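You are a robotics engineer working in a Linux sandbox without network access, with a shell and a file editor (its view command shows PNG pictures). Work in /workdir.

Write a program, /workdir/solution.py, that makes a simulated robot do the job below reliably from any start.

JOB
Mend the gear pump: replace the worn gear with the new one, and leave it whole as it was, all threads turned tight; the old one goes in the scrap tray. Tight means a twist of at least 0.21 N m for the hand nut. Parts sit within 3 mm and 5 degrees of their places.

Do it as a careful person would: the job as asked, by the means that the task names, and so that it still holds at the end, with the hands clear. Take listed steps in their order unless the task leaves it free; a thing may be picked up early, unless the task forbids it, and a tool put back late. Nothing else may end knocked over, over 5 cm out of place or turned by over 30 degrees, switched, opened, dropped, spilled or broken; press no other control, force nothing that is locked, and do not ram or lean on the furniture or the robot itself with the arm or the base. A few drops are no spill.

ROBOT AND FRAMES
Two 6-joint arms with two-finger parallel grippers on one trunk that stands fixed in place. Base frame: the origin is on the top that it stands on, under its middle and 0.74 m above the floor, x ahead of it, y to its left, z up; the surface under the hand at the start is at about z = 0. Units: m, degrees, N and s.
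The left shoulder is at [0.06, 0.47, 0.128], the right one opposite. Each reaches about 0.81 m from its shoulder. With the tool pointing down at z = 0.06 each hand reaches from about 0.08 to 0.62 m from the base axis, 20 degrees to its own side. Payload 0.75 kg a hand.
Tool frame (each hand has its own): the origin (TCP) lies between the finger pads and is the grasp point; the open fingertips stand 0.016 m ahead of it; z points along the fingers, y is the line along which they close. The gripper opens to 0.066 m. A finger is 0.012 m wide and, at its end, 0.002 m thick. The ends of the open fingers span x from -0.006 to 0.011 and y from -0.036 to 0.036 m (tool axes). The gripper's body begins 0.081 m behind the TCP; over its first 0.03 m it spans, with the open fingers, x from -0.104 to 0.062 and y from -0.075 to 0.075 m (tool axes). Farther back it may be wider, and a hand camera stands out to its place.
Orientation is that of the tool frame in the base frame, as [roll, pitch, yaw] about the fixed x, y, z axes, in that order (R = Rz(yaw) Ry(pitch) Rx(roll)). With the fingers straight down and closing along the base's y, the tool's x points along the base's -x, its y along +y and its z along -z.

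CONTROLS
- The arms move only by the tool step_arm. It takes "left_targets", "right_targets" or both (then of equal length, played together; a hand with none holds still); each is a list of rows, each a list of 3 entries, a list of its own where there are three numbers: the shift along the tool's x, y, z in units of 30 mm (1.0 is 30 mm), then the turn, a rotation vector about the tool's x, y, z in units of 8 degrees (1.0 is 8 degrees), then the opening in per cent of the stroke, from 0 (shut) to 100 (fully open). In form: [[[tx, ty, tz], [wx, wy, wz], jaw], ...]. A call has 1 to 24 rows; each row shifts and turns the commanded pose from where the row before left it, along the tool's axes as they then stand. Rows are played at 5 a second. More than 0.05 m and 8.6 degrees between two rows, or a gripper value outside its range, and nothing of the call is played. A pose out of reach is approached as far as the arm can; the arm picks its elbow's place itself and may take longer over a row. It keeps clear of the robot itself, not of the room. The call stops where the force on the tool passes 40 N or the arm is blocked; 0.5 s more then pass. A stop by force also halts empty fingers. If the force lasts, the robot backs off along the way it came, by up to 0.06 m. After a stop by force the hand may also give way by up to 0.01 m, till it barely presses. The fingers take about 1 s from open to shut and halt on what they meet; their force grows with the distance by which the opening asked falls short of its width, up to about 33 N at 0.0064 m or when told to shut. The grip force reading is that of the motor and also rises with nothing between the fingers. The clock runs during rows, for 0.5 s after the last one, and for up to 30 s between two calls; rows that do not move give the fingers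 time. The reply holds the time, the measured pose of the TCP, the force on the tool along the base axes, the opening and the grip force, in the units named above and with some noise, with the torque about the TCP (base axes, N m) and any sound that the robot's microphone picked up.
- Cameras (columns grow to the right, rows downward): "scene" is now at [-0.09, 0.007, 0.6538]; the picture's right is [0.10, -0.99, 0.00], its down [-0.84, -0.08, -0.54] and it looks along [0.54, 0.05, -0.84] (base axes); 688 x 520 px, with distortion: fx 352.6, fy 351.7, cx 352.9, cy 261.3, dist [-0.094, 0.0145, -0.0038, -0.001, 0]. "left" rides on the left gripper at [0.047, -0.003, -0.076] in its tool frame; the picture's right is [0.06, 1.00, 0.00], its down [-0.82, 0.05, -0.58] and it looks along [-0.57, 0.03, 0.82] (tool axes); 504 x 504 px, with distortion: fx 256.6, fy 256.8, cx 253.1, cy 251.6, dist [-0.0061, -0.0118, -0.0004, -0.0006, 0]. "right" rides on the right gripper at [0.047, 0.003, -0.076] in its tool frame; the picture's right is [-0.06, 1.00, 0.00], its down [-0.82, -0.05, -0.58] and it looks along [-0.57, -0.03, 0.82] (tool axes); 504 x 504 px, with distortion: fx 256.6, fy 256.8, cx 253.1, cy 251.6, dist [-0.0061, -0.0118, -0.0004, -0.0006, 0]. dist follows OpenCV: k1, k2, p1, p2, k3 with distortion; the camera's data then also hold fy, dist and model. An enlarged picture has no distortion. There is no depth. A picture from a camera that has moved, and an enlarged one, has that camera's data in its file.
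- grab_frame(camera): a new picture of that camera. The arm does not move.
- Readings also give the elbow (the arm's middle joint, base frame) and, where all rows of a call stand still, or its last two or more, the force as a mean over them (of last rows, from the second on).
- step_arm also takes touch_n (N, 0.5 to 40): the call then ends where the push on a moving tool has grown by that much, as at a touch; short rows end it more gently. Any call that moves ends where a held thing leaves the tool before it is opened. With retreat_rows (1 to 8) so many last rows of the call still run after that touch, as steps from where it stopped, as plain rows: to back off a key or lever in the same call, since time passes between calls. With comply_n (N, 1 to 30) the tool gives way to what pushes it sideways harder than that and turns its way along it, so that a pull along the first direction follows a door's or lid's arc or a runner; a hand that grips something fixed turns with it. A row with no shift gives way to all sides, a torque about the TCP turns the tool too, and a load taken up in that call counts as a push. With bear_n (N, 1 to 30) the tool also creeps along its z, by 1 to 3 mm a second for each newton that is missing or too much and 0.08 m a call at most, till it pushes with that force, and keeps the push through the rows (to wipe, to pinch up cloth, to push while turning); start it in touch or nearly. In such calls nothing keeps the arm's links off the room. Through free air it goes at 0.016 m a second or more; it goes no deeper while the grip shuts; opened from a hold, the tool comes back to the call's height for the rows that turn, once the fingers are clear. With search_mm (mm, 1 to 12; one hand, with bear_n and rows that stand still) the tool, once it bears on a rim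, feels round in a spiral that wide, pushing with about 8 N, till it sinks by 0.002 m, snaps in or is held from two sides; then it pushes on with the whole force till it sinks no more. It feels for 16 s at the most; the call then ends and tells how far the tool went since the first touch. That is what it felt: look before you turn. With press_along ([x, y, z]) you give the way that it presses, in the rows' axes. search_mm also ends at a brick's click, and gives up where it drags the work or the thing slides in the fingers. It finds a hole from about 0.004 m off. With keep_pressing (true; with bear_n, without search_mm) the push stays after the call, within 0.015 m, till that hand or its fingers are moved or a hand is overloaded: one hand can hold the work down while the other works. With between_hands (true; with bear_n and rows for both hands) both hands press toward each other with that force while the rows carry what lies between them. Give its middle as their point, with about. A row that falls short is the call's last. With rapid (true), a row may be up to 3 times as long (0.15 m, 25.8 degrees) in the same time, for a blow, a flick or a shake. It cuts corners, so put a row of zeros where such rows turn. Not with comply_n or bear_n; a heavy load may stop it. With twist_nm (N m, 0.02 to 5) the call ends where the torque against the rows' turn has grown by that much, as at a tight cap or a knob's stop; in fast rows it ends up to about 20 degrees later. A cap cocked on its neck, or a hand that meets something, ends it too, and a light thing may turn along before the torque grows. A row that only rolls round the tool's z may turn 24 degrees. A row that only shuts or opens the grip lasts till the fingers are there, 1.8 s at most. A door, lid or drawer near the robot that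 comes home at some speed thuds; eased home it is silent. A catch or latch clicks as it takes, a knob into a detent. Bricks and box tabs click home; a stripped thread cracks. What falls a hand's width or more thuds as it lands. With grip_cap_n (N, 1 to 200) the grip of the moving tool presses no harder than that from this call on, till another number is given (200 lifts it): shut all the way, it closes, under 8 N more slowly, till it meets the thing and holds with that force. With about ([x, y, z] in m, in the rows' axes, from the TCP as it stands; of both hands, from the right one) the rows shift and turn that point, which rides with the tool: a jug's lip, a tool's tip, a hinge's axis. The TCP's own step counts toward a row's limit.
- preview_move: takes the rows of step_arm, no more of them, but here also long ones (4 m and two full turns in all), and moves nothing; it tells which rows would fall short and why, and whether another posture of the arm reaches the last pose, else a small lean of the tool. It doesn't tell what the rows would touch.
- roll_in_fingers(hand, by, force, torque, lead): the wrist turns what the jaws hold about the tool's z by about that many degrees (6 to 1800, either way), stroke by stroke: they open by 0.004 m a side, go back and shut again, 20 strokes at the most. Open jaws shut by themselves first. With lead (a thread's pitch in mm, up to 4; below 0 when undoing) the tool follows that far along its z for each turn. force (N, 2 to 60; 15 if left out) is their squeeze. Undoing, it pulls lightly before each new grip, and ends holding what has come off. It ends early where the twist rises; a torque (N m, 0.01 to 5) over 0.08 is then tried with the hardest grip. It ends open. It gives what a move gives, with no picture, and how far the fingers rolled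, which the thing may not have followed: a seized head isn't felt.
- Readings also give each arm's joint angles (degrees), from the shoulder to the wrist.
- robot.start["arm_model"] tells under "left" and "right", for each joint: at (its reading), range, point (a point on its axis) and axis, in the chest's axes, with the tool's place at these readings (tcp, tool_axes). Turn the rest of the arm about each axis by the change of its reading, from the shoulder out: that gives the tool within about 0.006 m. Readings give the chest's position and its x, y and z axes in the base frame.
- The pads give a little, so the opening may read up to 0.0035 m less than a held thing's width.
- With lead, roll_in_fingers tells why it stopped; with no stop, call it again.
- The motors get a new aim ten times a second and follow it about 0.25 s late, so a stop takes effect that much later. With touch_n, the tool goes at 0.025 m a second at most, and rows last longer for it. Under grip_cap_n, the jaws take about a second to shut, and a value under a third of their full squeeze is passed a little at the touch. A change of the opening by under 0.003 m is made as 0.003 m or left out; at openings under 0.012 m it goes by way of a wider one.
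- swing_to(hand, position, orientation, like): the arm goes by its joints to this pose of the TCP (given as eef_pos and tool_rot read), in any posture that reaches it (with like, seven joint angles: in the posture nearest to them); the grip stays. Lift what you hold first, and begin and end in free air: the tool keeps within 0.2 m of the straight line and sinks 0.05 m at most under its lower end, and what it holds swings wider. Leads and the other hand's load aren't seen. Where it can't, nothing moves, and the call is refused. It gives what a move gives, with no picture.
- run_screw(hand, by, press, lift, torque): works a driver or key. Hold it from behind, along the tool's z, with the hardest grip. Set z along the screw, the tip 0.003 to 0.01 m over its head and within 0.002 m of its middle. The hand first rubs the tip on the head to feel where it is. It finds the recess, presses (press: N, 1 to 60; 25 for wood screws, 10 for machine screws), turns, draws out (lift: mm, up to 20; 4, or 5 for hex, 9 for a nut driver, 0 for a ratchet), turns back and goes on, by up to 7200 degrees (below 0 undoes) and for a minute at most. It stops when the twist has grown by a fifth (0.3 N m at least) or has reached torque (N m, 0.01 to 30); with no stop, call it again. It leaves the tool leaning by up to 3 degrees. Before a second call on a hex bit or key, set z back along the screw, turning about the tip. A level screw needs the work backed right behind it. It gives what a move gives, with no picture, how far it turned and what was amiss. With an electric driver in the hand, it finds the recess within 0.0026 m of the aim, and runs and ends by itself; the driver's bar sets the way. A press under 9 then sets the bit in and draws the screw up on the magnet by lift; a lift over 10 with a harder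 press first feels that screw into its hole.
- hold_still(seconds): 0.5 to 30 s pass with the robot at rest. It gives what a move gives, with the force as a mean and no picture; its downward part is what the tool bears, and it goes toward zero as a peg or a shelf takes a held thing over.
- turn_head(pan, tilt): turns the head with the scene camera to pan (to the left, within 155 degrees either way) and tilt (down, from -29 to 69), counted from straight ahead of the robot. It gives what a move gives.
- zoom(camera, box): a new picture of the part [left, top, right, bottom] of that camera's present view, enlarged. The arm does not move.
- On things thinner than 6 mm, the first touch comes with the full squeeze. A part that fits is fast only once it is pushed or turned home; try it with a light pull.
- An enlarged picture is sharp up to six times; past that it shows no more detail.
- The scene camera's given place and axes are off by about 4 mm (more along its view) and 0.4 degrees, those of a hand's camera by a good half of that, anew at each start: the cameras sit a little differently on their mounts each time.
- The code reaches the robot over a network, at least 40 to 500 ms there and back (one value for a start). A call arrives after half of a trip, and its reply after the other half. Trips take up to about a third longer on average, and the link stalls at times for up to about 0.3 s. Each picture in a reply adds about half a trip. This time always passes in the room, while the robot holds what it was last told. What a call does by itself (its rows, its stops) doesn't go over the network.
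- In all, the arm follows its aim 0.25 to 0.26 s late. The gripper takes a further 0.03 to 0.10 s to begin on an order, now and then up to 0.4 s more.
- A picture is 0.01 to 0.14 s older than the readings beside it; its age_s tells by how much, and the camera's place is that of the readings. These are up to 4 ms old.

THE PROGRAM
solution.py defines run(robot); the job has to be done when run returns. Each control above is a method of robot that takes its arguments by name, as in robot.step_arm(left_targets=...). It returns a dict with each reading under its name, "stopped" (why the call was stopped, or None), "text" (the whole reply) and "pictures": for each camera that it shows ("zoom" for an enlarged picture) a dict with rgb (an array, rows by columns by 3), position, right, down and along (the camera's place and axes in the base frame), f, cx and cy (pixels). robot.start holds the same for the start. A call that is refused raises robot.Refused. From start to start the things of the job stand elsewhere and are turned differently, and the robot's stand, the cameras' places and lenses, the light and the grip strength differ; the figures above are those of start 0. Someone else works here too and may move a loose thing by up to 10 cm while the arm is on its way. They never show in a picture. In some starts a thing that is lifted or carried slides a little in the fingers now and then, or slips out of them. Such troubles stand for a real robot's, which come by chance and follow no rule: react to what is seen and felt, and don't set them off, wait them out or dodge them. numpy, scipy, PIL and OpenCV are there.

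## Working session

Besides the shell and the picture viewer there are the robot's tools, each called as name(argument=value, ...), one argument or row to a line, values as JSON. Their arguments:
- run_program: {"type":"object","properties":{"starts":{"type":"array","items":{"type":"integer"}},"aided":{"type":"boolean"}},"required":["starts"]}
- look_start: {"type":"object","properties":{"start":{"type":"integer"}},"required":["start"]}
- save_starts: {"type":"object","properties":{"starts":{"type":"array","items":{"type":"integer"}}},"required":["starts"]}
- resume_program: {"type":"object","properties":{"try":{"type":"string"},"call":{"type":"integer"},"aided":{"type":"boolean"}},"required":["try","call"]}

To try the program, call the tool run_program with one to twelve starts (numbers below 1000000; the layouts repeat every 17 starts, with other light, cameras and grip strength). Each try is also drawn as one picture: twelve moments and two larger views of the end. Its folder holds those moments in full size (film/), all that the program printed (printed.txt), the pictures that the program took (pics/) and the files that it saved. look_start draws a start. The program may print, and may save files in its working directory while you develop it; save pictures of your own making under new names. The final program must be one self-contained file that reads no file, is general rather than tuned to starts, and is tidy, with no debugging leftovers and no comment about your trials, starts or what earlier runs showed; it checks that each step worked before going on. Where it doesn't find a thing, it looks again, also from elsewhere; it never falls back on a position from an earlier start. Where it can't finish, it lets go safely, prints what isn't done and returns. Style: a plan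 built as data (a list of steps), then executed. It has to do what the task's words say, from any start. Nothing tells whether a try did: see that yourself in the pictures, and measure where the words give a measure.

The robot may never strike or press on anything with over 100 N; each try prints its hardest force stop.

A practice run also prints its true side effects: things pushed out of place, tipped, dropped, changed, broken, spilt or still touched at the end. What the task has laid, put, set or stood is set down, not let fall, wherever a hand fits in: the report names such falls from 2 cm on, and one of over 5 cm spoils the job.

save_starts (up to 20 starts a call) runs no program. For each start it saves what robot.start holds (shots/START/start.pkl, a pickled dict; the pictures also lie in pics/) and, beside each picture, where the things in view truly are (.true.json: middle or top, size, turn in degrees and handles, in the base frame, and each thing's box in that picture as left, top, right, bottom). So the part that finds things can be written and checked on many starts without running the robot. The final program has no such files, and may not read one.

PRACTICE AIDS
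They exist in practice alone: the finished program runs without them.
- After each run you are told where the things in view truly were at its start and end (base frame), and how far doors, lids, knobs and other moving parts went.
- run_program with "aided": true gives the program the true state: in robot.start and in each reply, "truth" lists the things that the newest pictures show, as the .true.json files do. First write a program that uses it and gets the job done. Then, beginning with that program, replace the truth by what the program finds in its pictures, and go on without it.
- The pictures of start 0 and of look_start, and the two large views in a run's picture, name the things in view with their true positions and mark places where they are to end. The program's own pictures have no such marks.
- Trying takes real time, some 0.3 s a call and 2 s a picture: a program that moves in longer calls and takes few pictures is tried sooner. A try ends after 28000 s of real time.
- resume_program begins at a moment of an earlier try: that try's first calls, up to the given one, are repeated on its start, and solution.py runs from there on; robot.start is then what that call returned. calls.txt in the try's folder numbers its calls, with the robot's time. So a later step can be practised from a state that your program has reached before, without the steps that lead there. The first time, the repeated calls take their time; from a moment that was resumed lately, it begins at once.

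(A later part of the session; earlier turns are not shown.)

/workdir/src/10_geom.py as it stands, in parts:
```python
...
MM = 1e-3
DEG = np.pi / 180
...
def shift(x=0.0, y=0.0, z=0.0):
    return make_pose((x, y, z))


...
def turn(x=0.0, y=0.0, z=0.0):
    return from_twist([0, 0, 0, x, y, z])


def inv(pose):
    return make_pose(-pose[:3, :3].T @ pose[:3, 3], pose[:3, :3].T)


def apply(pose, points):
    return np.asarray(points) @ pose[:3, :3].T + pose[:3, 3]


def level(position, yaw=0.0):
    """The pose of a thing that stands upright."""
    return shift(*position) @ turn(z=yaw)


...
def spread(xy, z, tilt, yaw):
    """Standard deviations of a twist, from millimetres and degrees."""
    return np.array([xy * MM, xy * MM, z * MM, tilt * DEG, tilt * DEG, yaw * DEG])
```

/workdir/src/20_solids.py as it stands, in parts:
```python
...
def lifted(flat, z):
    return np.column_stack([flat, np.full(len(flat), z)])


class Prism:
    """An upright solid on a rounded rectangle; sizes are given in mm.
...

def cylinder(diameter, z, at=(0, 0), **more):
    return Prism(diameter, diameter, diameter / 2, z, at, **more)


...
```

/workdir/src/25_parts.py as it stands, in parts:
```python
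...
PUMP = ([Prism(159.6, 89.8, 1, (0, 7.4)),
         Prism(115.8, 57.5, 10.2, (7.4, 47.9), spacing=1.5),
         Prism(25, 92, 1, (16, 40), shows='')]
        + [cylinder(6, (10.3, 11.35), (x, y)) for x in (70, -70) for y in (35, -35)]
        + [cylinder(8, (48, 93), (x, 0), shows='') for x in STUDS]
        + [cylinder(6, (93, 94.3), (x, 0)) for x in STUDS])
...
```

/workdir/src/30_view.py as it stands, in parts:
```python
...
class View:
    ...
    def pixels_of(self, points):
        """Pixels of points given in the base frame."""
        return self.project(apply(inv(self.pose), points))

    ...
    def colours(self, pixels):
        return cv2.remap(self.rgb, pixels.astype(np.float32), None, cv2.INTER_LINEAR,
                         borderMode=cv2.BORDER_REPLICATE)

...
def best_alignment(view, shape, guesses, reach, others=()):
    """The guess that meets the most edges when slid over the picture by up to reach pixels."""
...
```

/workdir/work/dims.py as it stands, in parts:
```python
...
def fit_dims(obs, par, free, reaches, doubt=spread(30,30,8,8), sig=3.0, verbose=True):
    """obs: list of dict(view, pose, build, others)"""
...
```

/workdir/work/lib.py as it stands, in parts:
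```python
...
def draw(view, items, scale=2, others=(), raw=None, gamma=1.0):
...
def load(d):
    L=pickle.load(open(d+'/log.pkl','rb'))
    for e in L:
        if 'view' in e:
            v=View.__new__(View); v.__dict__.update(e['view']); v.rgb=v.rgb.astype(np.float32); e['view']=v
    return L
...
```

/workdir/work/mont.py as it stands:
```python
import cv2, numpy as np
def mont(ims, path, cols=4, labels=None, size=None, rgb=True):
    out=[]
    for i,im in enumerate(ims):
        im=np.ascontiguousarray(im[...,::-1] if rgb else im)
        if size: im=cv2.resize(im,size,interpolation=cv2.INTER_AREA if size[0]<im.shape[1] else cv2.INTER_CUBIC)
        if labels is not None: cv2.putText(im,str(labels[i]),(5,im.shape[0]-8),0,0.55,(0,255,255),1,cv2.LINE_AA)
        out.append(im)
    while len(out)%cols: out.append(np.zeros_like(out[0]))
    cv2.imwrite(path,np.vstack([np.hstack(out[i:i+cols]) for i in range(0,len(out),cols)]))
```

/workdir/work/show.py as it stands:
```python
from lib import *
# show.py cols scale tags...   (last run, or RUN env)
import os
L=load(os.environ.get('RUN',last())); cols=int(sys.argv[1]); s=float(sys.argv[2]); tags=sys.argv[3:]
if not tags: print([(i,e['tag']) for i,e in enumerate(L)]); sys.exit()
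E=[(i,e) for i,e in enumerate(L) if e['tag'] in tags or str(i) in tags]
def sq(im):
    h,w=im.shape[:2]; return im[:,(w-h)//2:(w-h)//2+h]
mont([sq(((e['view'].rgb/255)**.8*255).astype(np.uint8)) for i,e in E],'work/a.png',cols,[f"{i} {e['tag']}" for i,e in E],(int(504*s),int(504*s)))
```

View /workdir/work/a.png

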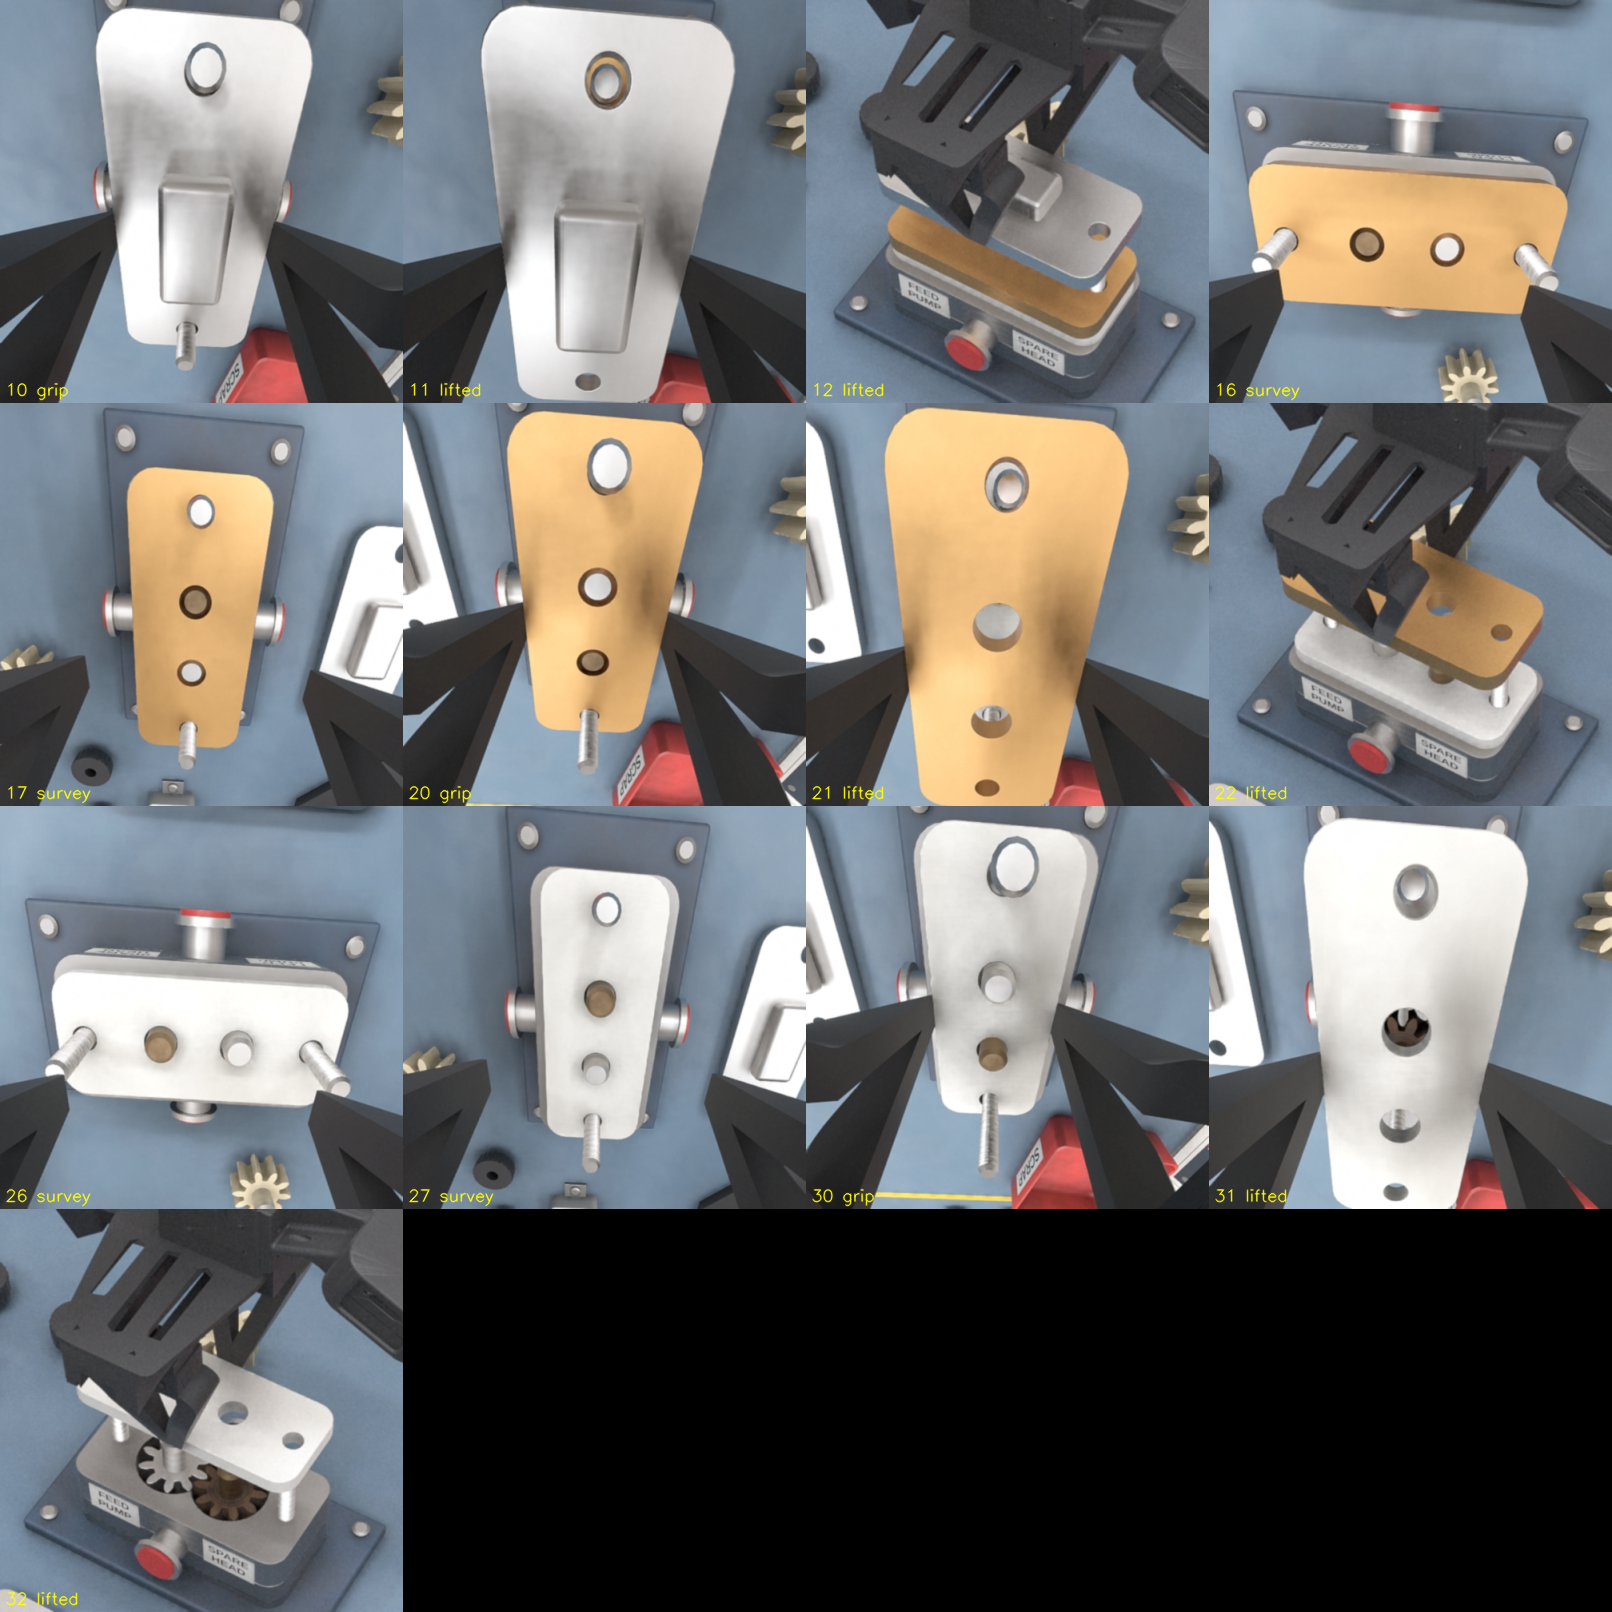

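```bash
cd /workdir; python3 work/show.py 4 0.8 park parked 35 47
```

```text
(no output)
```

View /workdir/work/a.png

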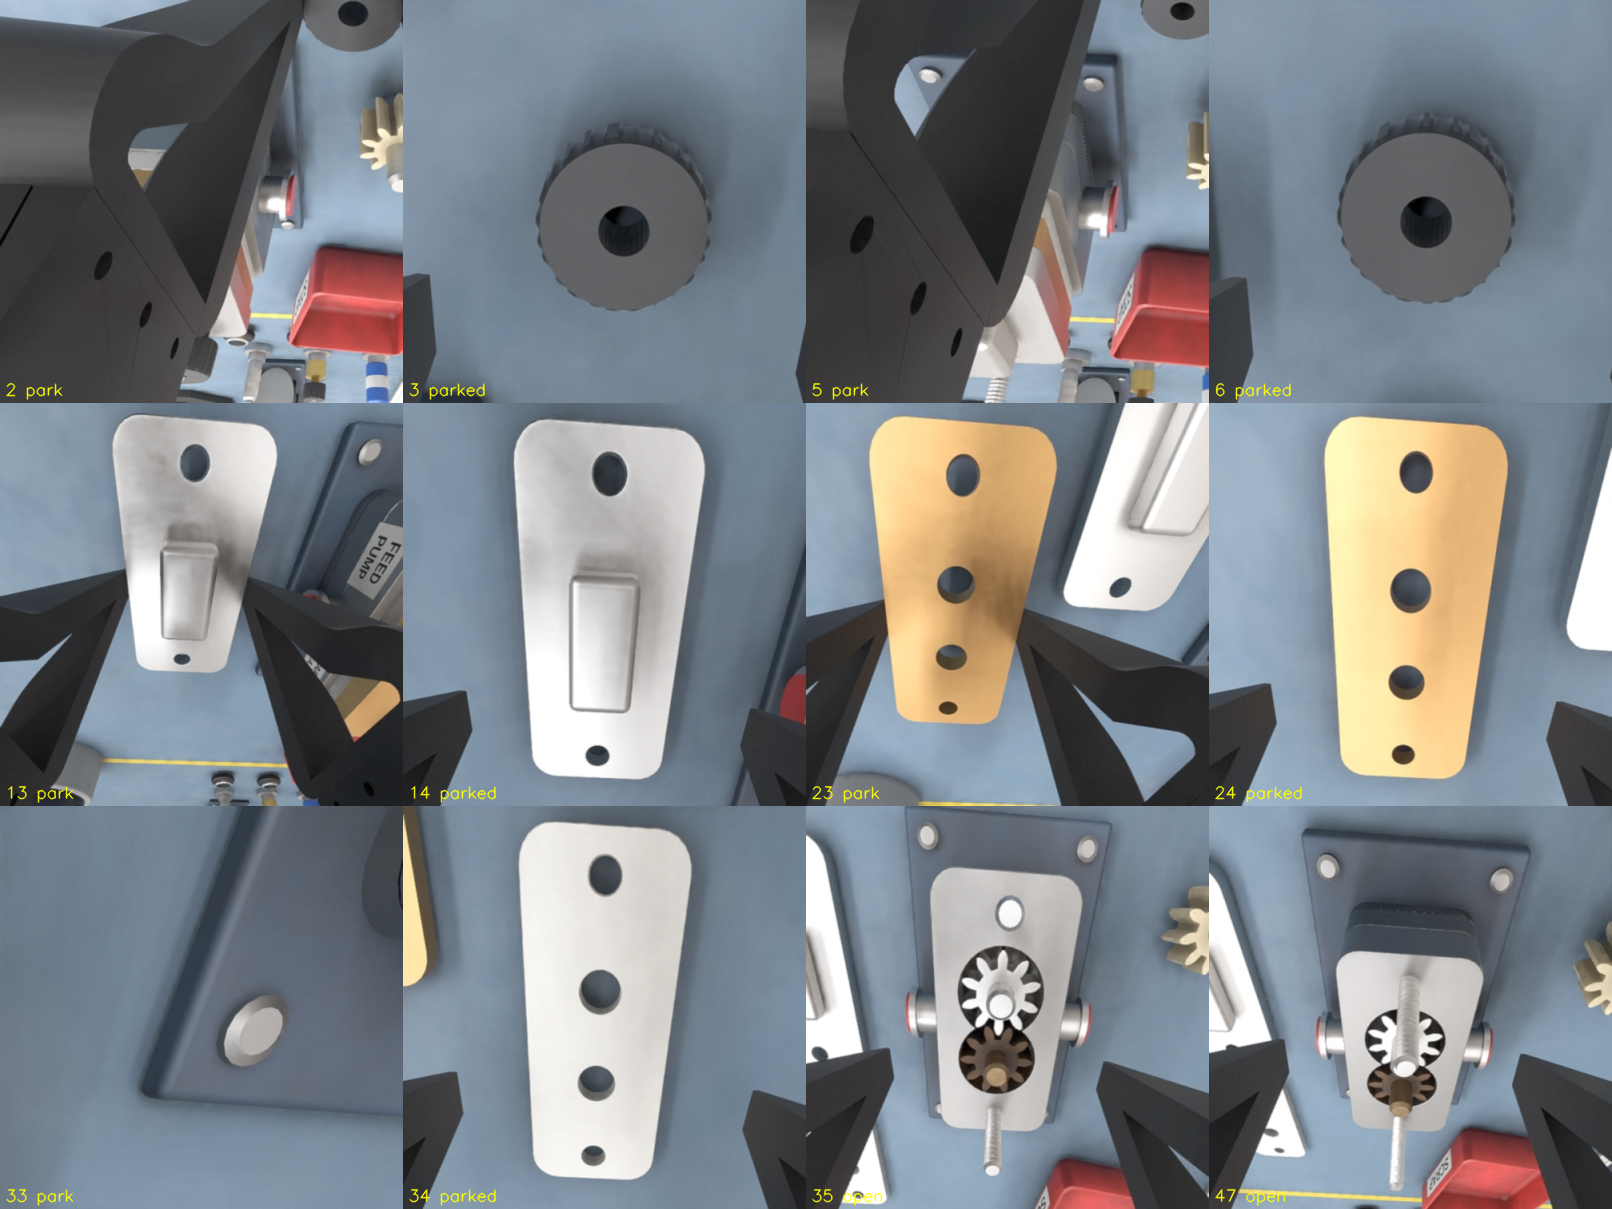

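```bash
cd /workdir; sed -n 13,130p runs/012_start3/calls.log | cut -c1-210
```

```text
9 step_arm  rows 3 d [-1.19 -3.86 24.01] w [ 1.28  0.81 -0.12] jaw 35.0
      t 9.8 (22) F [ 1.5 -0.7  6.9] M [0.11 0.34 0.02] open 35.0 grip 0.0 q [ 39.1 -16.9 130.5  -1.2  63.7 -51.5] tip [44.83 -0.09 97.09] yaw -0.1 tilt [-0.22 -0.24]
10 step_arm  rows 1 d [ 1.44  2.55 -3.52] w [-0.19  0.    0.  ] jaw 35.0
      t 10.7 (24) F [-3.4  0.2 -3.4] M [-0.27 -0.26  0.09] open 35.0 grip 0.1 q [ 38.9 -16.9 130.5  -1.2  63.9 -51.7] tip [46.36  0.2  96.72] yaw -0.1 tilt [-0.04 -0.04]
11 step_arm  rows 3 d [-0.25 -2.69 16.44] w [ 0.3   0.11 -0.04] jaw 35.0
      t 11.9 (26) F [ 1.8 -0.1  6.7] M [0.15 0.3  0.01] open 35.0 grip 0.0 q [ 38.9 -15.5 132.1  -1.2  61.1 -51.6] tip [46.27 -0.05 83.43] yaw -0.0 tilt [-0.01  0.04]
12 step_arm  rows 5 d [0. 0. 0.] w [  0.    0.  113.4] jaw 35.0
      t 13.6 (30) F [ 0.4 -0.3  4.6] M [ 0.19  0.21 -0.02] open 35.0 grip 0.0 q [  38.9  -15.3  132.2   -1.    61.  -164.3] tip [46.    0.54 82.06] yaw -112.6 tilt [0.1  0.33]
13 step_arm  rows 1 d [ 3.14  0.1  -9.92] w [-0.33  1.7  -0.75] jaw 35.0
      t 14.5 (31) F [ 3.6 -2.8 -6.2] M [-0.28 -0.19  0.  ] open 35.0 grip 0.1 q [  38.9  -16.   132.2   -1.2   61.1 -164.2] tip [46.46  0.18 85.03] yaw -112.6 tilt [-0.15 -0.32]
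14 step_arm  rows 2 d [0. 0. 0.] w [0. 0. 0.] jaw 0.0
      t 15.7 (40) F [ 3.7 -3.9 -2.7] M [-0.03 -0.05  0.02] open 28.4 grip 32.6 q [  38.9  -16.   132.2   -1.2   61.1 -164. ] tip [46.23  0.19 85.33] yaw -112.4 tilt [-0.24 -0.28]
15 step_arm  rows 15 d [0. 0. 0.] w [   0.    0. -329.] jaw 0.0
      t 19.4 (57) F [-0.5 -3.4 -0.9] M [ 0.18 -0.24 -0.11] open 28.4 grip 33.1 q [ 38.9 -16.1 132.   -1.1  61.3 163.9] tip [46.57  0.2  86.87] yaw -144.5 tilt [-0.17 -0.48]
16 step_arm  rows 2 d [0. 0. 0.] w [0. 0. 0.] jaw 35.0
      t 20.7 (60) F [ 5.9 -4.3 -0.6] M [ 0.23  0.27 -0.04] open 35.3 grip 0.1 q [ 38.9 -16.1 132.   -1.1  61.3 164.6] tip [46.46  0.07 86.96] yaw -143.9 tilt [-0.22 -0.55]
17 step_arm  rows 15 d [0. 0. 0.] w [  0.    0.  329.6] jaw 35.0
      t 24.3 (67) F [ 2.8 -0.3 -2.2] M [-0.04  0.05  0.05] open 35.3 grip 0.0 q [  38.9  -16.1  131.9   -1.2   61.3 -163.7] tip [46.14 -0.36 86.81] yaw -112.1 tilt [-0.26 -0.38]
18 step_arm  rows 1 d [-1.43  0.6   6.02] w [ 0.24 -1.61 -0.22] jaw 35.0
      t 25.2 (70) F [-3.4  3.9  1.5] M [-0.04 -0.02  0.03] open 35.3 grip 0.1 q [  38.8  -15.8  131.9   -1.1   61.3 -164.2] tip [46.28 -0.39 85.24] yaw -112.5 tilt [-0.08 -0.13]
19 step_arm  rows 2 d [0. 0. 0.] w [0. 0. 0.] jaw 0.0
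      t 26.5 (74) F [-5.   4.4 -0.4] M [-0.25 -0.36  0.01] open 28.1 grip 32.9 q [  38.9  -15.7  131.9   -1.1   61.4 -164.2] tip [46.19 -0.03 84.95] yaw -112.6 tilt [-0.01  0.06]
20 step_arm  rows 15 d [0. 0. 0.] w [  -0.     0.  -329.2] jaw 0.0
      t 30.1 (87) F [-6.6  6.6  8.3] M [ 0.15 -0.11 -0.11] open 28.1 grip 33.1 q [ 39.  -15.7 131.8  -1.2  61.6 164.1] tip [46.57  0.07 86.19] yaw -144.5 tilt [ 0.16 -0.24]
21 step_arm  rows 2 d [0. 0. 0.] w [0. 0. 0.] jaw 35.0
      t 31.4 (90) F [-1.5  1.5  5. ] M [ 0.27  0.23 -0.05] open 35.0 grip 0.0 q [ 38.9 -15.5 131.8  -1.1  61.4 164.7] tip [45.76 -0.32 85.38] yaw -143.8 tilt [ 0.13 -0.17]
22 step_arm  rows 15 d [0. 0. 0.] w [ -0.    0.  329.7] jaw 35.0
      t 35.1 (97) F [-3.6  2.9 -0.3] M [ 0.09  0.01 -0.01] open 35.0 grip 0.1 q [  38.9  -15.3  131.8   -1.1   61.6 -164.1] tip [46.34  0.17 84.28] yaw -112.5 tilt [0.24 0.39]
23 step_arm  rows 1 d [ 0.24 -0.08 -7.  ] w [-0.29  1.37 -0.71] jaw 35.0
      t 36.0 (99) F [ 2.7 -3.6 -4.9] M [ 0.06 -0.11 -0.06] open 35.0 grip 0.1 q [  38.9  -15.8  131.7   -1.1   61.7 -164.4] tip [45.89  0.5  86.66] yaw -112.8 tilt [0.02 0.15]
24 step_arm  rows 2 d [0. 0. 0.] w [0. 0. 0.] jaw 0.0
      t 37.2 (102) F [ 3.9 -2.5 -2.6] M [-0.07 -0.13 -0.03] open 28.1 grip 33.4 q [  38.9  -15.9  131.7   -1.1   61.8 -164.4] tip [46.07  0.29 87.07] yaw -112.8 tilt [-0.02  0.06]
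25 step_arm  rows 15 d [0. 0. 0.] w [   0.    -0.  -329.4] jaw 0.0
      t 40.9 (116) F [ 9.5 -4.6  0.2] M [ 0.14  0.57 -0.03] open 28.1 grip 33.1 q [ 38.9 -16.  131.6  -1.1  61.9 164.8] tip [46.5   0.26 88.3 ] yaw -143.7 tilt [-0.03 -0.29]
26 step_arm  rows 2 d [0. 0. 0.] w [0. 0. 0.] jaw 35.0
      t 42.1 (119) F [ 7.7 -5.7  0.4] M [0.21 0.29 0.  ] open 35.0 grip 0.0 q [ 38.9 -16.1 131.7  -1.1  61.8 165.2] tip [46.48  0.24 88.59] yaw -143.4 tilt [-0.09 -0.36]
27 step_arm  rows 15 d [0. 0. 0.] w [  0.   -0.  330.2] jaw 35.0
      t 45.8 (126) F [ 5.3 -3.5 -2.4] M [-0.03  0.1   0.05] open 35.0 grip 0.0 q [  39.   -16.2  131.7   -1.3   61.8 -163.8] tip [46.1   0.09 88.15] yaw -112.4 tilt [-0.01 -0.26]
28 step_arm  rows 2 d [0. 0. 0.] w [0. 0. 0.] jaw 0.0
      t 47.1 (129) F [ 8.6 -5.9 -0.6] M [0.28 0.31 0.1 ] open 28.1 grip 33.4 q [  39.1  -16.2  131.7   -1.3   61.8 -164.2] tip [46.08  0.07 88.25] yaw -112.8 tilt [-0.07 -0.35]
29 step_arm  rows 15 d [0. 0. 0.] w [   0.    -0.  -329.2] jaw 0.0
      t 50.8 (142) F [ 7.2 -3.7  2. ] M [ 0.07  0.22 -0.01] open 28.1 grip 33.1 q [ 39.  -16.4 131.7  -1.2  61.8 163.8] tip [46.39  0.15 89.78] yaw -144.8 tilt [-0.14 -0.7 ]
30 step_arm  rows 2 d [0. 0. 0.] w [0. 0. 0.] jaw 35.0
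      t 52.2 (146) F [ 4.3 -2.8 -1.3] M [-0.03  0.03  0.02] open 35.0 grip 0.0 q [ 39.1 -16.4 131.7  -1.3  61.8 164.7] tip [46.21  0.35 89.77] yaw -143.9 tilt [-0.1  -0.71]
31 step_arm  rows 15 d [0. 0. 0.] w [ -0.    0.  329.7] jaw 35.0
      t 56.0 (153) F [ 2.4 -3.2  1.6] M [0.24 0.25 0.04] open 35.0 grip 0.0 q [  38.9  -16.5  131.7   -1.    61.7 -165.3] tip [45.55 -0.06 89.44] yaw -113.7 tilt [-0.47 -0.41]
32 step_arm  rows 2 d [0. 0. 0.] w [0. 0. 0.] jaw 0.0
      t 57.3 (157) F [ 4.1 -1.9  1. ] M [0.13 0.32 0.  ] open 28.1 grip 33.2 q [  38.9  -16.5  131.7   -1.1   61.7 -165.3] tip [45.87 -0.49 89.33] yaw -113.7 tilt [-0.42 -0.54]
33 step_arm  rows 15 d [0. 0. 0.] w [  -0.    -0.  -330.3] jaw 0.0
      t 61.0 (172) F [ 0.  -0.3  0.6] M [ 0.25 -0.13 -0.03] open 28.1 grip 33.2 q [ 39.  -16.6 131.7  -1.1  61.8 164.3] tip [46.   -0.08 90.67] yaw -144.3 tilt [-0.42 -0.8 ]
34 step_arm  rows 2 d [0. 0. 0.] w [0. 0. 0.] jaw 35.0
      t 62.3 (175) F [ 0.9 -1.8 -1.1] M [ 0.16  0.01 -0.04] open 35.0 grip 0.0 q [ 38.9 -16.6 131.7  -0.9  61.8 164.6] tip [45.75  0.07 90.68] yaw -143.7 tilt [-0.52 -0.65]
35 step_arm  rows 15 d [0. 0. 0.] w [  0.   -0.  329.6] jaw 35.0
      t 66.0 (182) F [0.6 0.  0.2] M [-0.02  0.05  0.02] open 35.0 grip 0.0 q [  38.9  -16.6  131.7   -1.    61.8 -163.8] tip [45.52 -0.28 90.25] yaw -112.2 tilt [-0.53 -0.49]
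36 step_arm  rows 2 d [0. 0. 0.] w [0. 0. 0.] jaw 0.0
      t 67.2 (185) F [ 2.5 -2.7  2.1] M [0.11 0.32 0.04] open 28.1 grip 33.1 q [  38.9  -16.6  131.7   -1.1   61.8 -164.2] tip [45.74 -0.51 90.24] yaw -112.7 tilt [-0.5  -0.61]
37 step_arm  rows 15 d [0. 0. 0.] w [   0.     0.  -329.2] jaw 0.0
      t 70.9 (199) F [ 1.  -1.8  4.8] M [0.33 0.17 0.  ] open 28.1 grip 33.1 q [ 39.  -16.7 131.6  -1.1  61.9 163.9] tip [46.    0.12 91.66] yaw -144.7 tilt [-0.44 -0.79]
38 step_arm  rows 2 d [0. 0. 0.] w [0. 0. 0.] jaw 35.0
      t 72.3 (202) F [ 1.4 -3.4  2.2] M [ 0.3   0.24 -0.01] open 35.0 grip 0.0 q [ 38.7 -16.8 131.6  -0.9  61.9 164.2] tip [46.01 -0.16 91.66] yaw -144.1 tilt [-0.7  -0.76]
39 step_arm  rows 15 d [0. 0. 0.] w [  0.    0.  329.2] jaw 35.0
      t 76.0 (211) F [-2.4  0.8  0.2] M [-0.03 -0.04  0.04] open 35.0 grip 0.1 q [  38.9  -16.8  131.7   -1.1   61.8 -164.1] tip [45.44 -0.34 90.94] yaw -112.6 tilt [-0.53 -0.7 ]
40 step_arm  rows 2 d [0. 0. 0.] w [0. 0. 0.] jaw 0.0
      t 77.3 (215) F [-4.8  2.   0.9] M [-0.09 -0.33  0.  ] open 28.1 grip 33.3 q [  38.8  -16.7  131.7   -1.1   61.8 -164.5] tip [45.73 -0.53 91.03] yaw -112.9 tilt [-0.55 -0.69]
41 step_arm  rows 15 d [0. 0. 0.] w [  -0.    -0.  -329.5] jaw 0.0
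      t 80.9 (226) F [ 3.2 -0.7  3.7] M [0.23 0.37 0.04] open 28.1 grip 33.0 q [ 39.  -16.8 131.6  -1.2  61.9 164.7] tip [46.22 -0.12 92.16] yaw -144.0 tilt [-0.42 -0.95]
42 step_arm  rows 4 d [  2.04  -1.17 -11.09] w [ 0.33  1.02 -0.  ] jaw 0.0
      t 82.4 (230) F [ 0.7 -0.4 -9.6] M [-0.21 -0.32 -0.04] open 28.1 grip 33.2 q [ 39.1 -17.1 131.   -1.3  63.  165.3] tip [46.78 -0.04 95.71] yaw -143.4 tilt [-0.15 -0.77]
43 step_arm  rows 7 d [  0.82  -0.08 -15.92] w [-0.12  0.03  0.15] jaw 0.0
      t 84.5 (237) F [ -0.2  -1.4 -10.1] M [-0.14 -0.31 -0.03] open 28.1 grip 32.9 q [ 39.1 -18.5 129.   -1.1  66.2 164.7] tip [ 45.91   0.38 111.8 ] yaw -143.9 tilt [-0.52 -0.99]
44 step_arm  rows 3 d [  1.33  -1.04 -32.13] w [ 0.15  0.06 -0.31] jaw 0.0
      t 85.8 (240) F [  0.   -1.7 -10. ] M [-0.2  -0.25  0.03] open 28.1 grip 32.9 q [ 38.9 -20.5 124.4  -1.1  73.  164.8] tip [ 47.04   1.24 143.4 ] yaw -143.6 tilt [-0.44 -0.76]
45 step_arm  rows 10 d [0. 0. 0.] w [  0.    -0.   216.32] jaw 0.0
      t 88.4 (248) F [ 4.2 -4.6 -0.7] M [0.34 0.17 0.  ] open 28.1 grip 32.6 q [ 39.  -20.7 124.   -1.1  73.2 -50.8] tip [ 45.06   0.15 145.78] yaw 0.7 tilt [-0.72 -0.73]
46 step_arm  rows 6 d [83.84 73.26 28.72] w [1.22 2.43 0.06] jaw 0.0
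      t 90.3 (254) F [-10.8   2.4  -3.1] M [0.05 0.32 0.02] open 28.1 grip 33.1 q [ 16.2 -13.3 121.8  -1.   69.4 -74.1] tip [127.78 -69.52 122.99] yaw 0.3 tilt [-0.1  0.3]
47 step_arm  rows 5 d [-1.48 -9.04 88.15] w [0.83 0.04 0.8 ] jaw 0.0
      t 92.0 (259) F [2.6 0.8 6.6] M [0.01 0.37 0.04] open 28.1 grip 33.2 q [ 16.4  -5.4 131.5  -1.1  51.9 -73.9] tip [127.19 -68.82  39.18] yaw 0.2 tilt [-0.02  0.33]
48 zoom {'camera': 'left', 'box': [0, 215, 288, 504]}
49 step_arm  rows 4 d [ 1.34 -1.75 23.4 ] w [ 0.65 -0.03 -0.23] jaw 0.0
      t 93.7 (266) F [ 2.1 -1.7  5.8] M [0.19 0.34 0.  ] open 28.1 grip 32.8 q [ 15.9  -2.2 133.5  -0.8  47.1 -74.7] tip [129.02 -69.17  17.14] yaw 0.0 tilt [-0.2  0.1]
50 step_arm  rows 1 d [-2.7   5.02 -3.34] w [-0.63 -0.02 -0.19] jaw 0.0
      t 94.6 (269) F [-10.1   3.7  -1.2] M [-0.17 -0.27  0.  ] open 28.1 grip 33.3 q [ 16.   -1.9 133.3  -0.8  46.8 -74.5] tip [127.89 -70.52  16.5 ] yaw 0.1 tilt [-0.18 -0.01]
51 step_arm  rows 3 d [ 1.22 -5.17  6.96] w [0.54 0.19 0.11] jaw 0.0
      t 95.8 (273) F [ 1.9 -1.1  5.8] M [0.05 0.33 0.01] open 28.1 grip 33.0 q [ 16.   -1.3 133.6  -0.8  46.1 -74.5] tip [128.   -69.78  12.16] yaw 0.2 tilt [-0.18  0.09]
52 step_arm  rows 3 d [-0.07 -0.03  2.91] w [-0.01 -0.01 -0.01] jaw 0.0
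      t 97.1 (277) F [-3.8  1.6 13.5] M [0.01 0.45 0.01] open 28.1 grip 32.9 q [ 16.1  -1.3 133.8  -0.8  45.7 -74.4] tip [127.82 -70.25  11.44] yaw 0.2 tilt [-0.17 -0.11]
53 step_arm  rows 3 d [ 0.32 -0.09  2.01] w [ 0.01 -0.    0.2 ] jaw 0.0
      t 98.4 (282) F [ 1.3  1.5 16.8] M [-0.02  0.5   0.02] open 28.1 grip 33.2 q [ 16.1  -1.2 133.8  -0.8  45.3 -74.4] tip [127.45 -71.14  11.1 ] yaw 0.2 tilt [-0.26 -0.41]
54 step_arm  rows 4 d [ 0.06 -0.07  1.95] w [ 0.   -0.01  0.01] jaw 0.0
      t 99.8 (286) F [-1.1  2.5 18.6] M [0.1  0.57 0.06] open 28.1 grip 32.9 q [ 16.1  -1.2 134.   -1.   44.7 -74.4] tip [127.52 -71.84  10.34] yaw 0.1 tilt [-0.25 -0.81]
55 step_arm  rows 2 d [0. 0. 0.] w [0. 0. 0.] jaw 45.0
      t 101.9 (291) F [-0.8 -0.1 -1.1] M [-0.15 -0.28  0.06] open 44.9 grip 0.1 q [ 16.1  -1.3 134.   -1.   44.8 -74.4] tip [127.61 -71.94  10.75] yaw 0.1 tilt [-0.25 -0.81]
56 step_arm  rows 4 d [ -1.4   10.81 -68.34] w [-2.51 -0.66 -0.65] jaw 45.0
      t 103.4 (294) F [-0.1  1.  -9.2] M [-0.12 -0.3  -0.04] open 44.9 grip 0.0 q [ 16.3  -8.2 129.4  -1.   56.3 -73.8] tip [126.88 -71.42  63.78] yaw 0.4 tilt [-0.25 -0.78]
57 zoom {'camera': 'left', 'box': [184, 104, 310, 230]}
58 step_arm  rows 5 d [  0.04   4.63 -81.3 ] w [-0.54  0.1  -0.49] jaw 45.0
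      t 105.3 (298) F [-0.2 -0.8 -7.9] M [-0.18 -0.27  0.04] open 44.9 grip 0.1 q [ 16.4 -14.7 119.1  -1.   72.8 -73.5] tip [126.25 -70.16 143.63] yaw 0.6 tilt [-0.3  -0.45]
59 step_arm  rows 9 d [-177.45  -73.77   34.1 ] w [ 1.68 -1.41  0.56] jaw 35.0
      t 107.8 (303) F [-7.2  9.1 -2.5] M [ 0.31  0.16 -0.06] open 35.0 grip 0.1 q [ 52.3  -6.1 116.1  -1.7  67.5 -37.7] tip [-44.41  -2.02 113.83] yaw 0.3 tilt [ 0.2  -0.57]
60 zoom {'camera': 'left', 'box': [140, 0, 373, 232]}
61 step_arm  rows 3 d [ 3.66 -4.06 23.21] w [1.1  0.49 0.13] jaw 35.0
      t 109.3 (307) F [ 1.3 -2.3  6.2] M [ 0.35  0.13 -0.02] open 35.0 grip 0.0 q [ 52.4  -4.5 118.2  -1.3  63.8 -37.8] tip [-46.09  -0.23  96.2 ] yaw 0.2 tilt [-0.01 -0.24]
62 step_arm  rows 3 d [ 0.4  -0.73 12.48] w [0.12 0.01 0.08] jaw 35.0
      t 110.6 (310) F [ 1.4 -2.5  6.7] M [ 0.34  0.16 -0.03] open 35.0 grip 0.1 q [ 52.3  -3.5 119.7  -1.3  61.5 -37.9] tip [-45.43  -0.16  84.05] yaw 0.3 tilt [-0.02 -0.17]
63 step_arm  rows 6 d [0. 0. 0.] w [ -0.   -0.  127.1] jaw 35.0
      t 112.4 (313) F [-4.4  3.5  0.4] M [ 0.   -0.1  -0.03] open 35.0 grip 0.2 q [  52.2   -3.   119.7   -1.1   61.5 -165. ] tip [-45.76  -0.4   80.98] yaw -126.7 tilt [0.14 0.02]
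64 step_arm  rows 1 d [  3.82   1.58 -12.85] w [-0.44  1.64 -0.41] jaw 35.0
      t 113.3 (316) F [-0.2  1.3 -8.3] M [-0.22 -0.3  -0.07] open 35.0 grip 0.2 q [  52.2   -3.   119.2   -1.    62.1 -165.2] tip [-46.87  -0.85  83.49] yaw -127.0 tilt [0.11 0.17]
65 step_arm  rows 2 d [0. 0. 0.] w [0. 0. 0.] jaw 0.0
      t 114.5 (325) F [ 3.5 -5.3 -0.2] M [0.34 0.31 0.04] open 28.7 grip 33.3 q [  52.2   -3.   119.1   -1.1   62.1 -165.2] tip [-46.74  -1.39  83.98] yaw -127.0 tilt [0.13 0.03]
66 step_arm  rows 15 d [0. 0. 0.] w [   0.     0.  -330.2] jaw 0.0
      t 118.2 (343) F [ 0.8  1.  -0.1] M [-0.36  0.21 -0.02] open 28.7 grip 32.6 q [ 52.2  -3.2 119.   -1.   62.2 164.5] tip [-46.18  -1.07  84.43] yaw -157.2 tilt [0.35 0.17]
67 step_arm  rows 2 d [0. 0. 0.] w [0. 0. 0.] jaw 35.0
      t 119.3 (346) F [-1.6  0.8 -6.8] M [ 0.04 -0.11  0.01] open 34.7 grip 0.1 q [ 52.2  -3.2 119.   -0.9  62.2 164.9] tip [-46.5   -0.94  84.64] yaw -156.7 tilt [0.23 0.2 ]
68 step_arm  rows 15 d [0. 0. 0.] w [ -0.    0.  329.9] jaw 35.0
      t 123.0 (354) F [ 5.7 -6.7 -2.2] M [0.27 0.24 0.06] open 34.7 grip 0.1 q [  52.4   -3.3  118.9   -1.    62.2 -164.1] tip [-48.31  -1.35  86.36] yaw -125.9 tilt [-0.16 -0.11]
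69 step_arm  rows 1 d [-3.78 -2.24  2.1 ] w [ 0.3  -0.43  0.58] jaw 35.0
```

```bash
cd /workdir
cat > work/t9.py <<'E'
from lib import *
L=load('/workdir/runs/012_start3'); P=L[35]['P']
def ortho(v,z,c,half,res=0.1):
    g=np.arange(-half,half,res)*MM; X,Y=np.meshgrid(g+c[0]*MM,-g+c[1]*MM)
    pts=apply(P,np.stack([X,Y,np.full_like(X,z*MM)],-1)); return np.clip(v.colours(v.pixels_of(pts)),0,255).astype(np.uint8)
ims=[]
for i in (36,38,40,44,46,42):
    v=L[i]['view']; v.pose=L[i-1]['view'].pose
    im=ortho(v,47.5,(15.5,0) if i in(36,38,40,46) else (-15.5,0),25)
    for r in (6,11,18,19): cv2.circle(im,(250,250),r*10,(0,255,0),1)
    ims.append(im)
mont(ims,'work/a.png',3,[str(i) for i in range(6)],(500,500))
E
python3 work/t9.py
```

```text
(no output)
```

View /workdir/work/a.png

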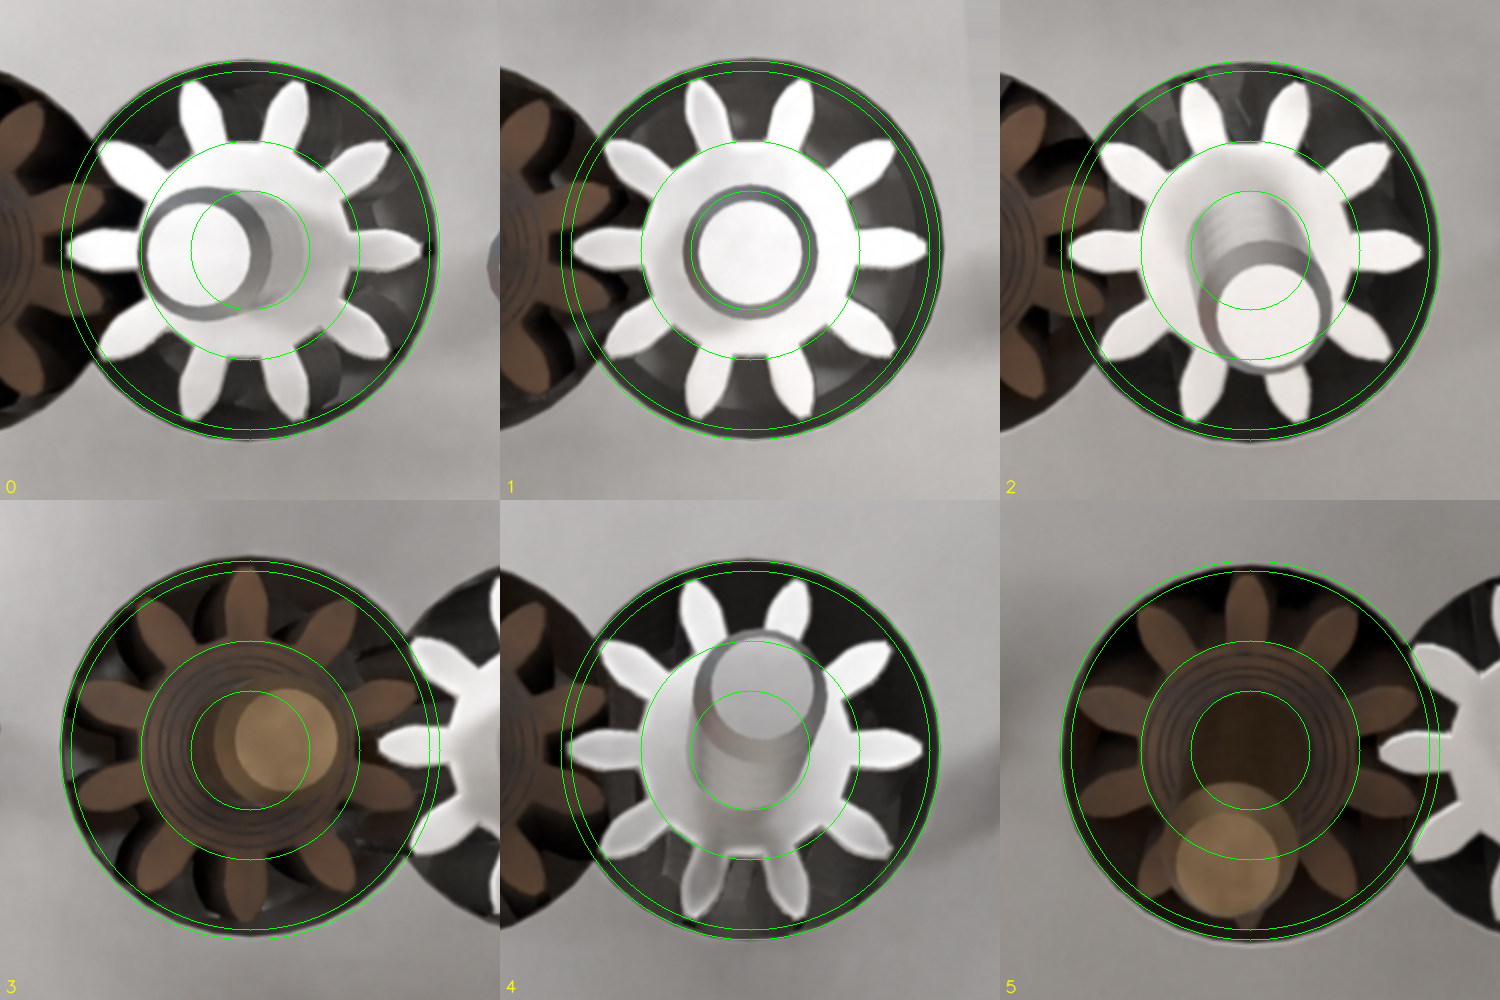

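```bash
cd /workdir; python3 - <<'E'
s=open('src/20_solids.py').read()
s=s.replace('''def cylinder(diameter''','''class Cog(Prism):
    """A toothed wheel; flank lists the radius and half width along a tooth."""

    def __init__(self, teeth, flank, z):
        self.teeth, self.flank = teeth, np.array(flank) * MM
        super().__init__(2 * flank[-1][0], 2 * flank[-1][0], flank[-1][0], z, spacing=1.0)

    def outline(self):
        tooth = lifted(np.vstack([self.flank * [1, -1], self.flank[::-1]]), 0)
        return np.vstack([apply(turn(z=2 * np.pi * n / self.teeth), tooth)[:, :2] for n in range(self.teeth)])


def cylinder(diameter''')
open('src/20_solids.py','w').write(s)
E
cat > work/t10.py <<'E'
from dims import *
L=load('/workdir/runs/012_start3'); P=L[35]['P']
class Placed:
    def __init__(s,solid,T): s.s,s.T=solid,T
    def edges(s,eye): return [(apply(s.T,p),t@s.T[:3,:3].T) for p,t in s.s.edges(apply(inv(s.T),eye))]
    def hides(s,p,eye,m): return s.s.hides(apply(inv(s.T),p),apply(inv(s.T),eye),m)
def gear(q): return [Cog(10,[(q['r0'],q['w0']),(13.6,q['w1']),(15.8,q['w2']),(q['r3'],q['w3'])],(20,q['gz'])),cylinder(12,(q['gz'],63.4),shows=''),cylinder(q['sd'],(63.5,q['sz']))]
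def build(q):
    out=list(PUMP)
    out[1]=Prism(115.8,57.5,10.2,(47.8,47.9),spacing=1.5,holes=[(q['px'],q['pd']),(-q['px'],q['pd'])])
    out+=[Placed(s,level((q['ax']*MM,q['ay']*MM,0),q['aa']*DEG)) for s in gear(q)]+[Placed(s,level((q['bx']*MM,q['by']*MM,0),q['ba']*DEG)) for s in gear(q)]
    return out
par=dict(r0=10.7,w0=1.9,w1=2.15,w2=1.65,r3=17.8,w3=.6,gz=47,sd=9,sz=65,px=15.5,pd=38,ax=15.5,ay=0,aa=0,bx=-15.5,by=0,ba=18)
obs=[]
for i in range(35,49):
    v=L[i]['view']; pose=L[i-(i+1)%2]['view'].pose
    obs.append(dict(view=v,pose=inv(pose)@P,build=build))
par=fit_dims(obs,par,list(par),(5,4,3,2,2,1.5,1.5),doubt=spread(1,1,.3,.3))
mont([draw(o['view'],[(build(par),o['pose'])],1.5) for o in obs[1:9:2]],'work/a.png',2,None,(756,756))
# plates
for name,ids,par,z0 in (('cover',(11,14,10),dict(l=113.5,w=53.5,c=10,hx=46,hd=9.6),66),('bearing',(21,24,20),dict(l=113.5,w=50.5,c=10,hx=46,hd=9.6,px=15.5,pd=13),56),('wear',(31,34,30),dict(l=113.5,w=47.5,c=10,hx=46,hd=9.6,px=15.5,pd=13),48)):
    th=dict(cover=9,bearing=10,wear=8)[name]
    def b(q): return [Prism(q['l'],q['w'],q['c'],(0,th),holes=[(q['hx'],q['hd']),(-q['hx'],q['hd'])]+([(q['px'],q['pd']),(-q['px'],q['pd'])] if 'px' in q else []),spacing=1.5)]
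    obs=[]
    for i in ids[:2]:
        v=L[i]['view']; e=L[ids[2]]
        g=inv(e['view'].pose)@P@shift(z=z0*MM) if i==ids[0] else inv(v.pose)@level((*dict(cover=(.151,.283),bearing=(.072,.226),wear=(.15,.155))[name],0),np.pi/2)
        g=best_alignment(v,b(par),[g],30)
        obs.append(dict(view=v,pose=g,build=b))
    print(name); fit_dims(obs,par,[k for k in par if k!='hx'],(8,6,5,4,3,2,2,1.5,1.5))
E
python3 work/t10.py
```

```text
median 0.20848743617534637 in1 0.9405712404313112 {'r0': 10.75, 'w0': 1.85, 'w1': 2.16, 'w2': 1.81, 'r3': 17.69, 'w3': 0.67, 'gz': 47.68, 'sd': 9.04, 'sz': 65.29, 'px': 15.44, 'pd': 37.87, 'ax': 15.05, 'ay': 0.06, 'aa': 0.03, 'bx': -15.85, 'by': 0.13, 'ba': 17.93}
cover
median 0.07971526309847832 in1 0.9937238493723849 {'l': 113.32, 'w': 53.46, 'c': 9.81, 'hx': 46.0, 'hd': 9.99}
bearing
median 0.07233535498380661 in1 1.0 {'l': 113.92, 'w': 50.98, 'c': 10.09, 'hx': 46.0, 'hd': 9.43, 'px': 15.4, 'pd': 13.23}
wear
median 0.11734505742788315 in1 0.981418918918919 {'l': 113.83, 'w': 47.82, 'c': 10.12, 'hx': 46.0, 'hd': 9.7, 'px': 15.39, 'pd': 13.43}
```

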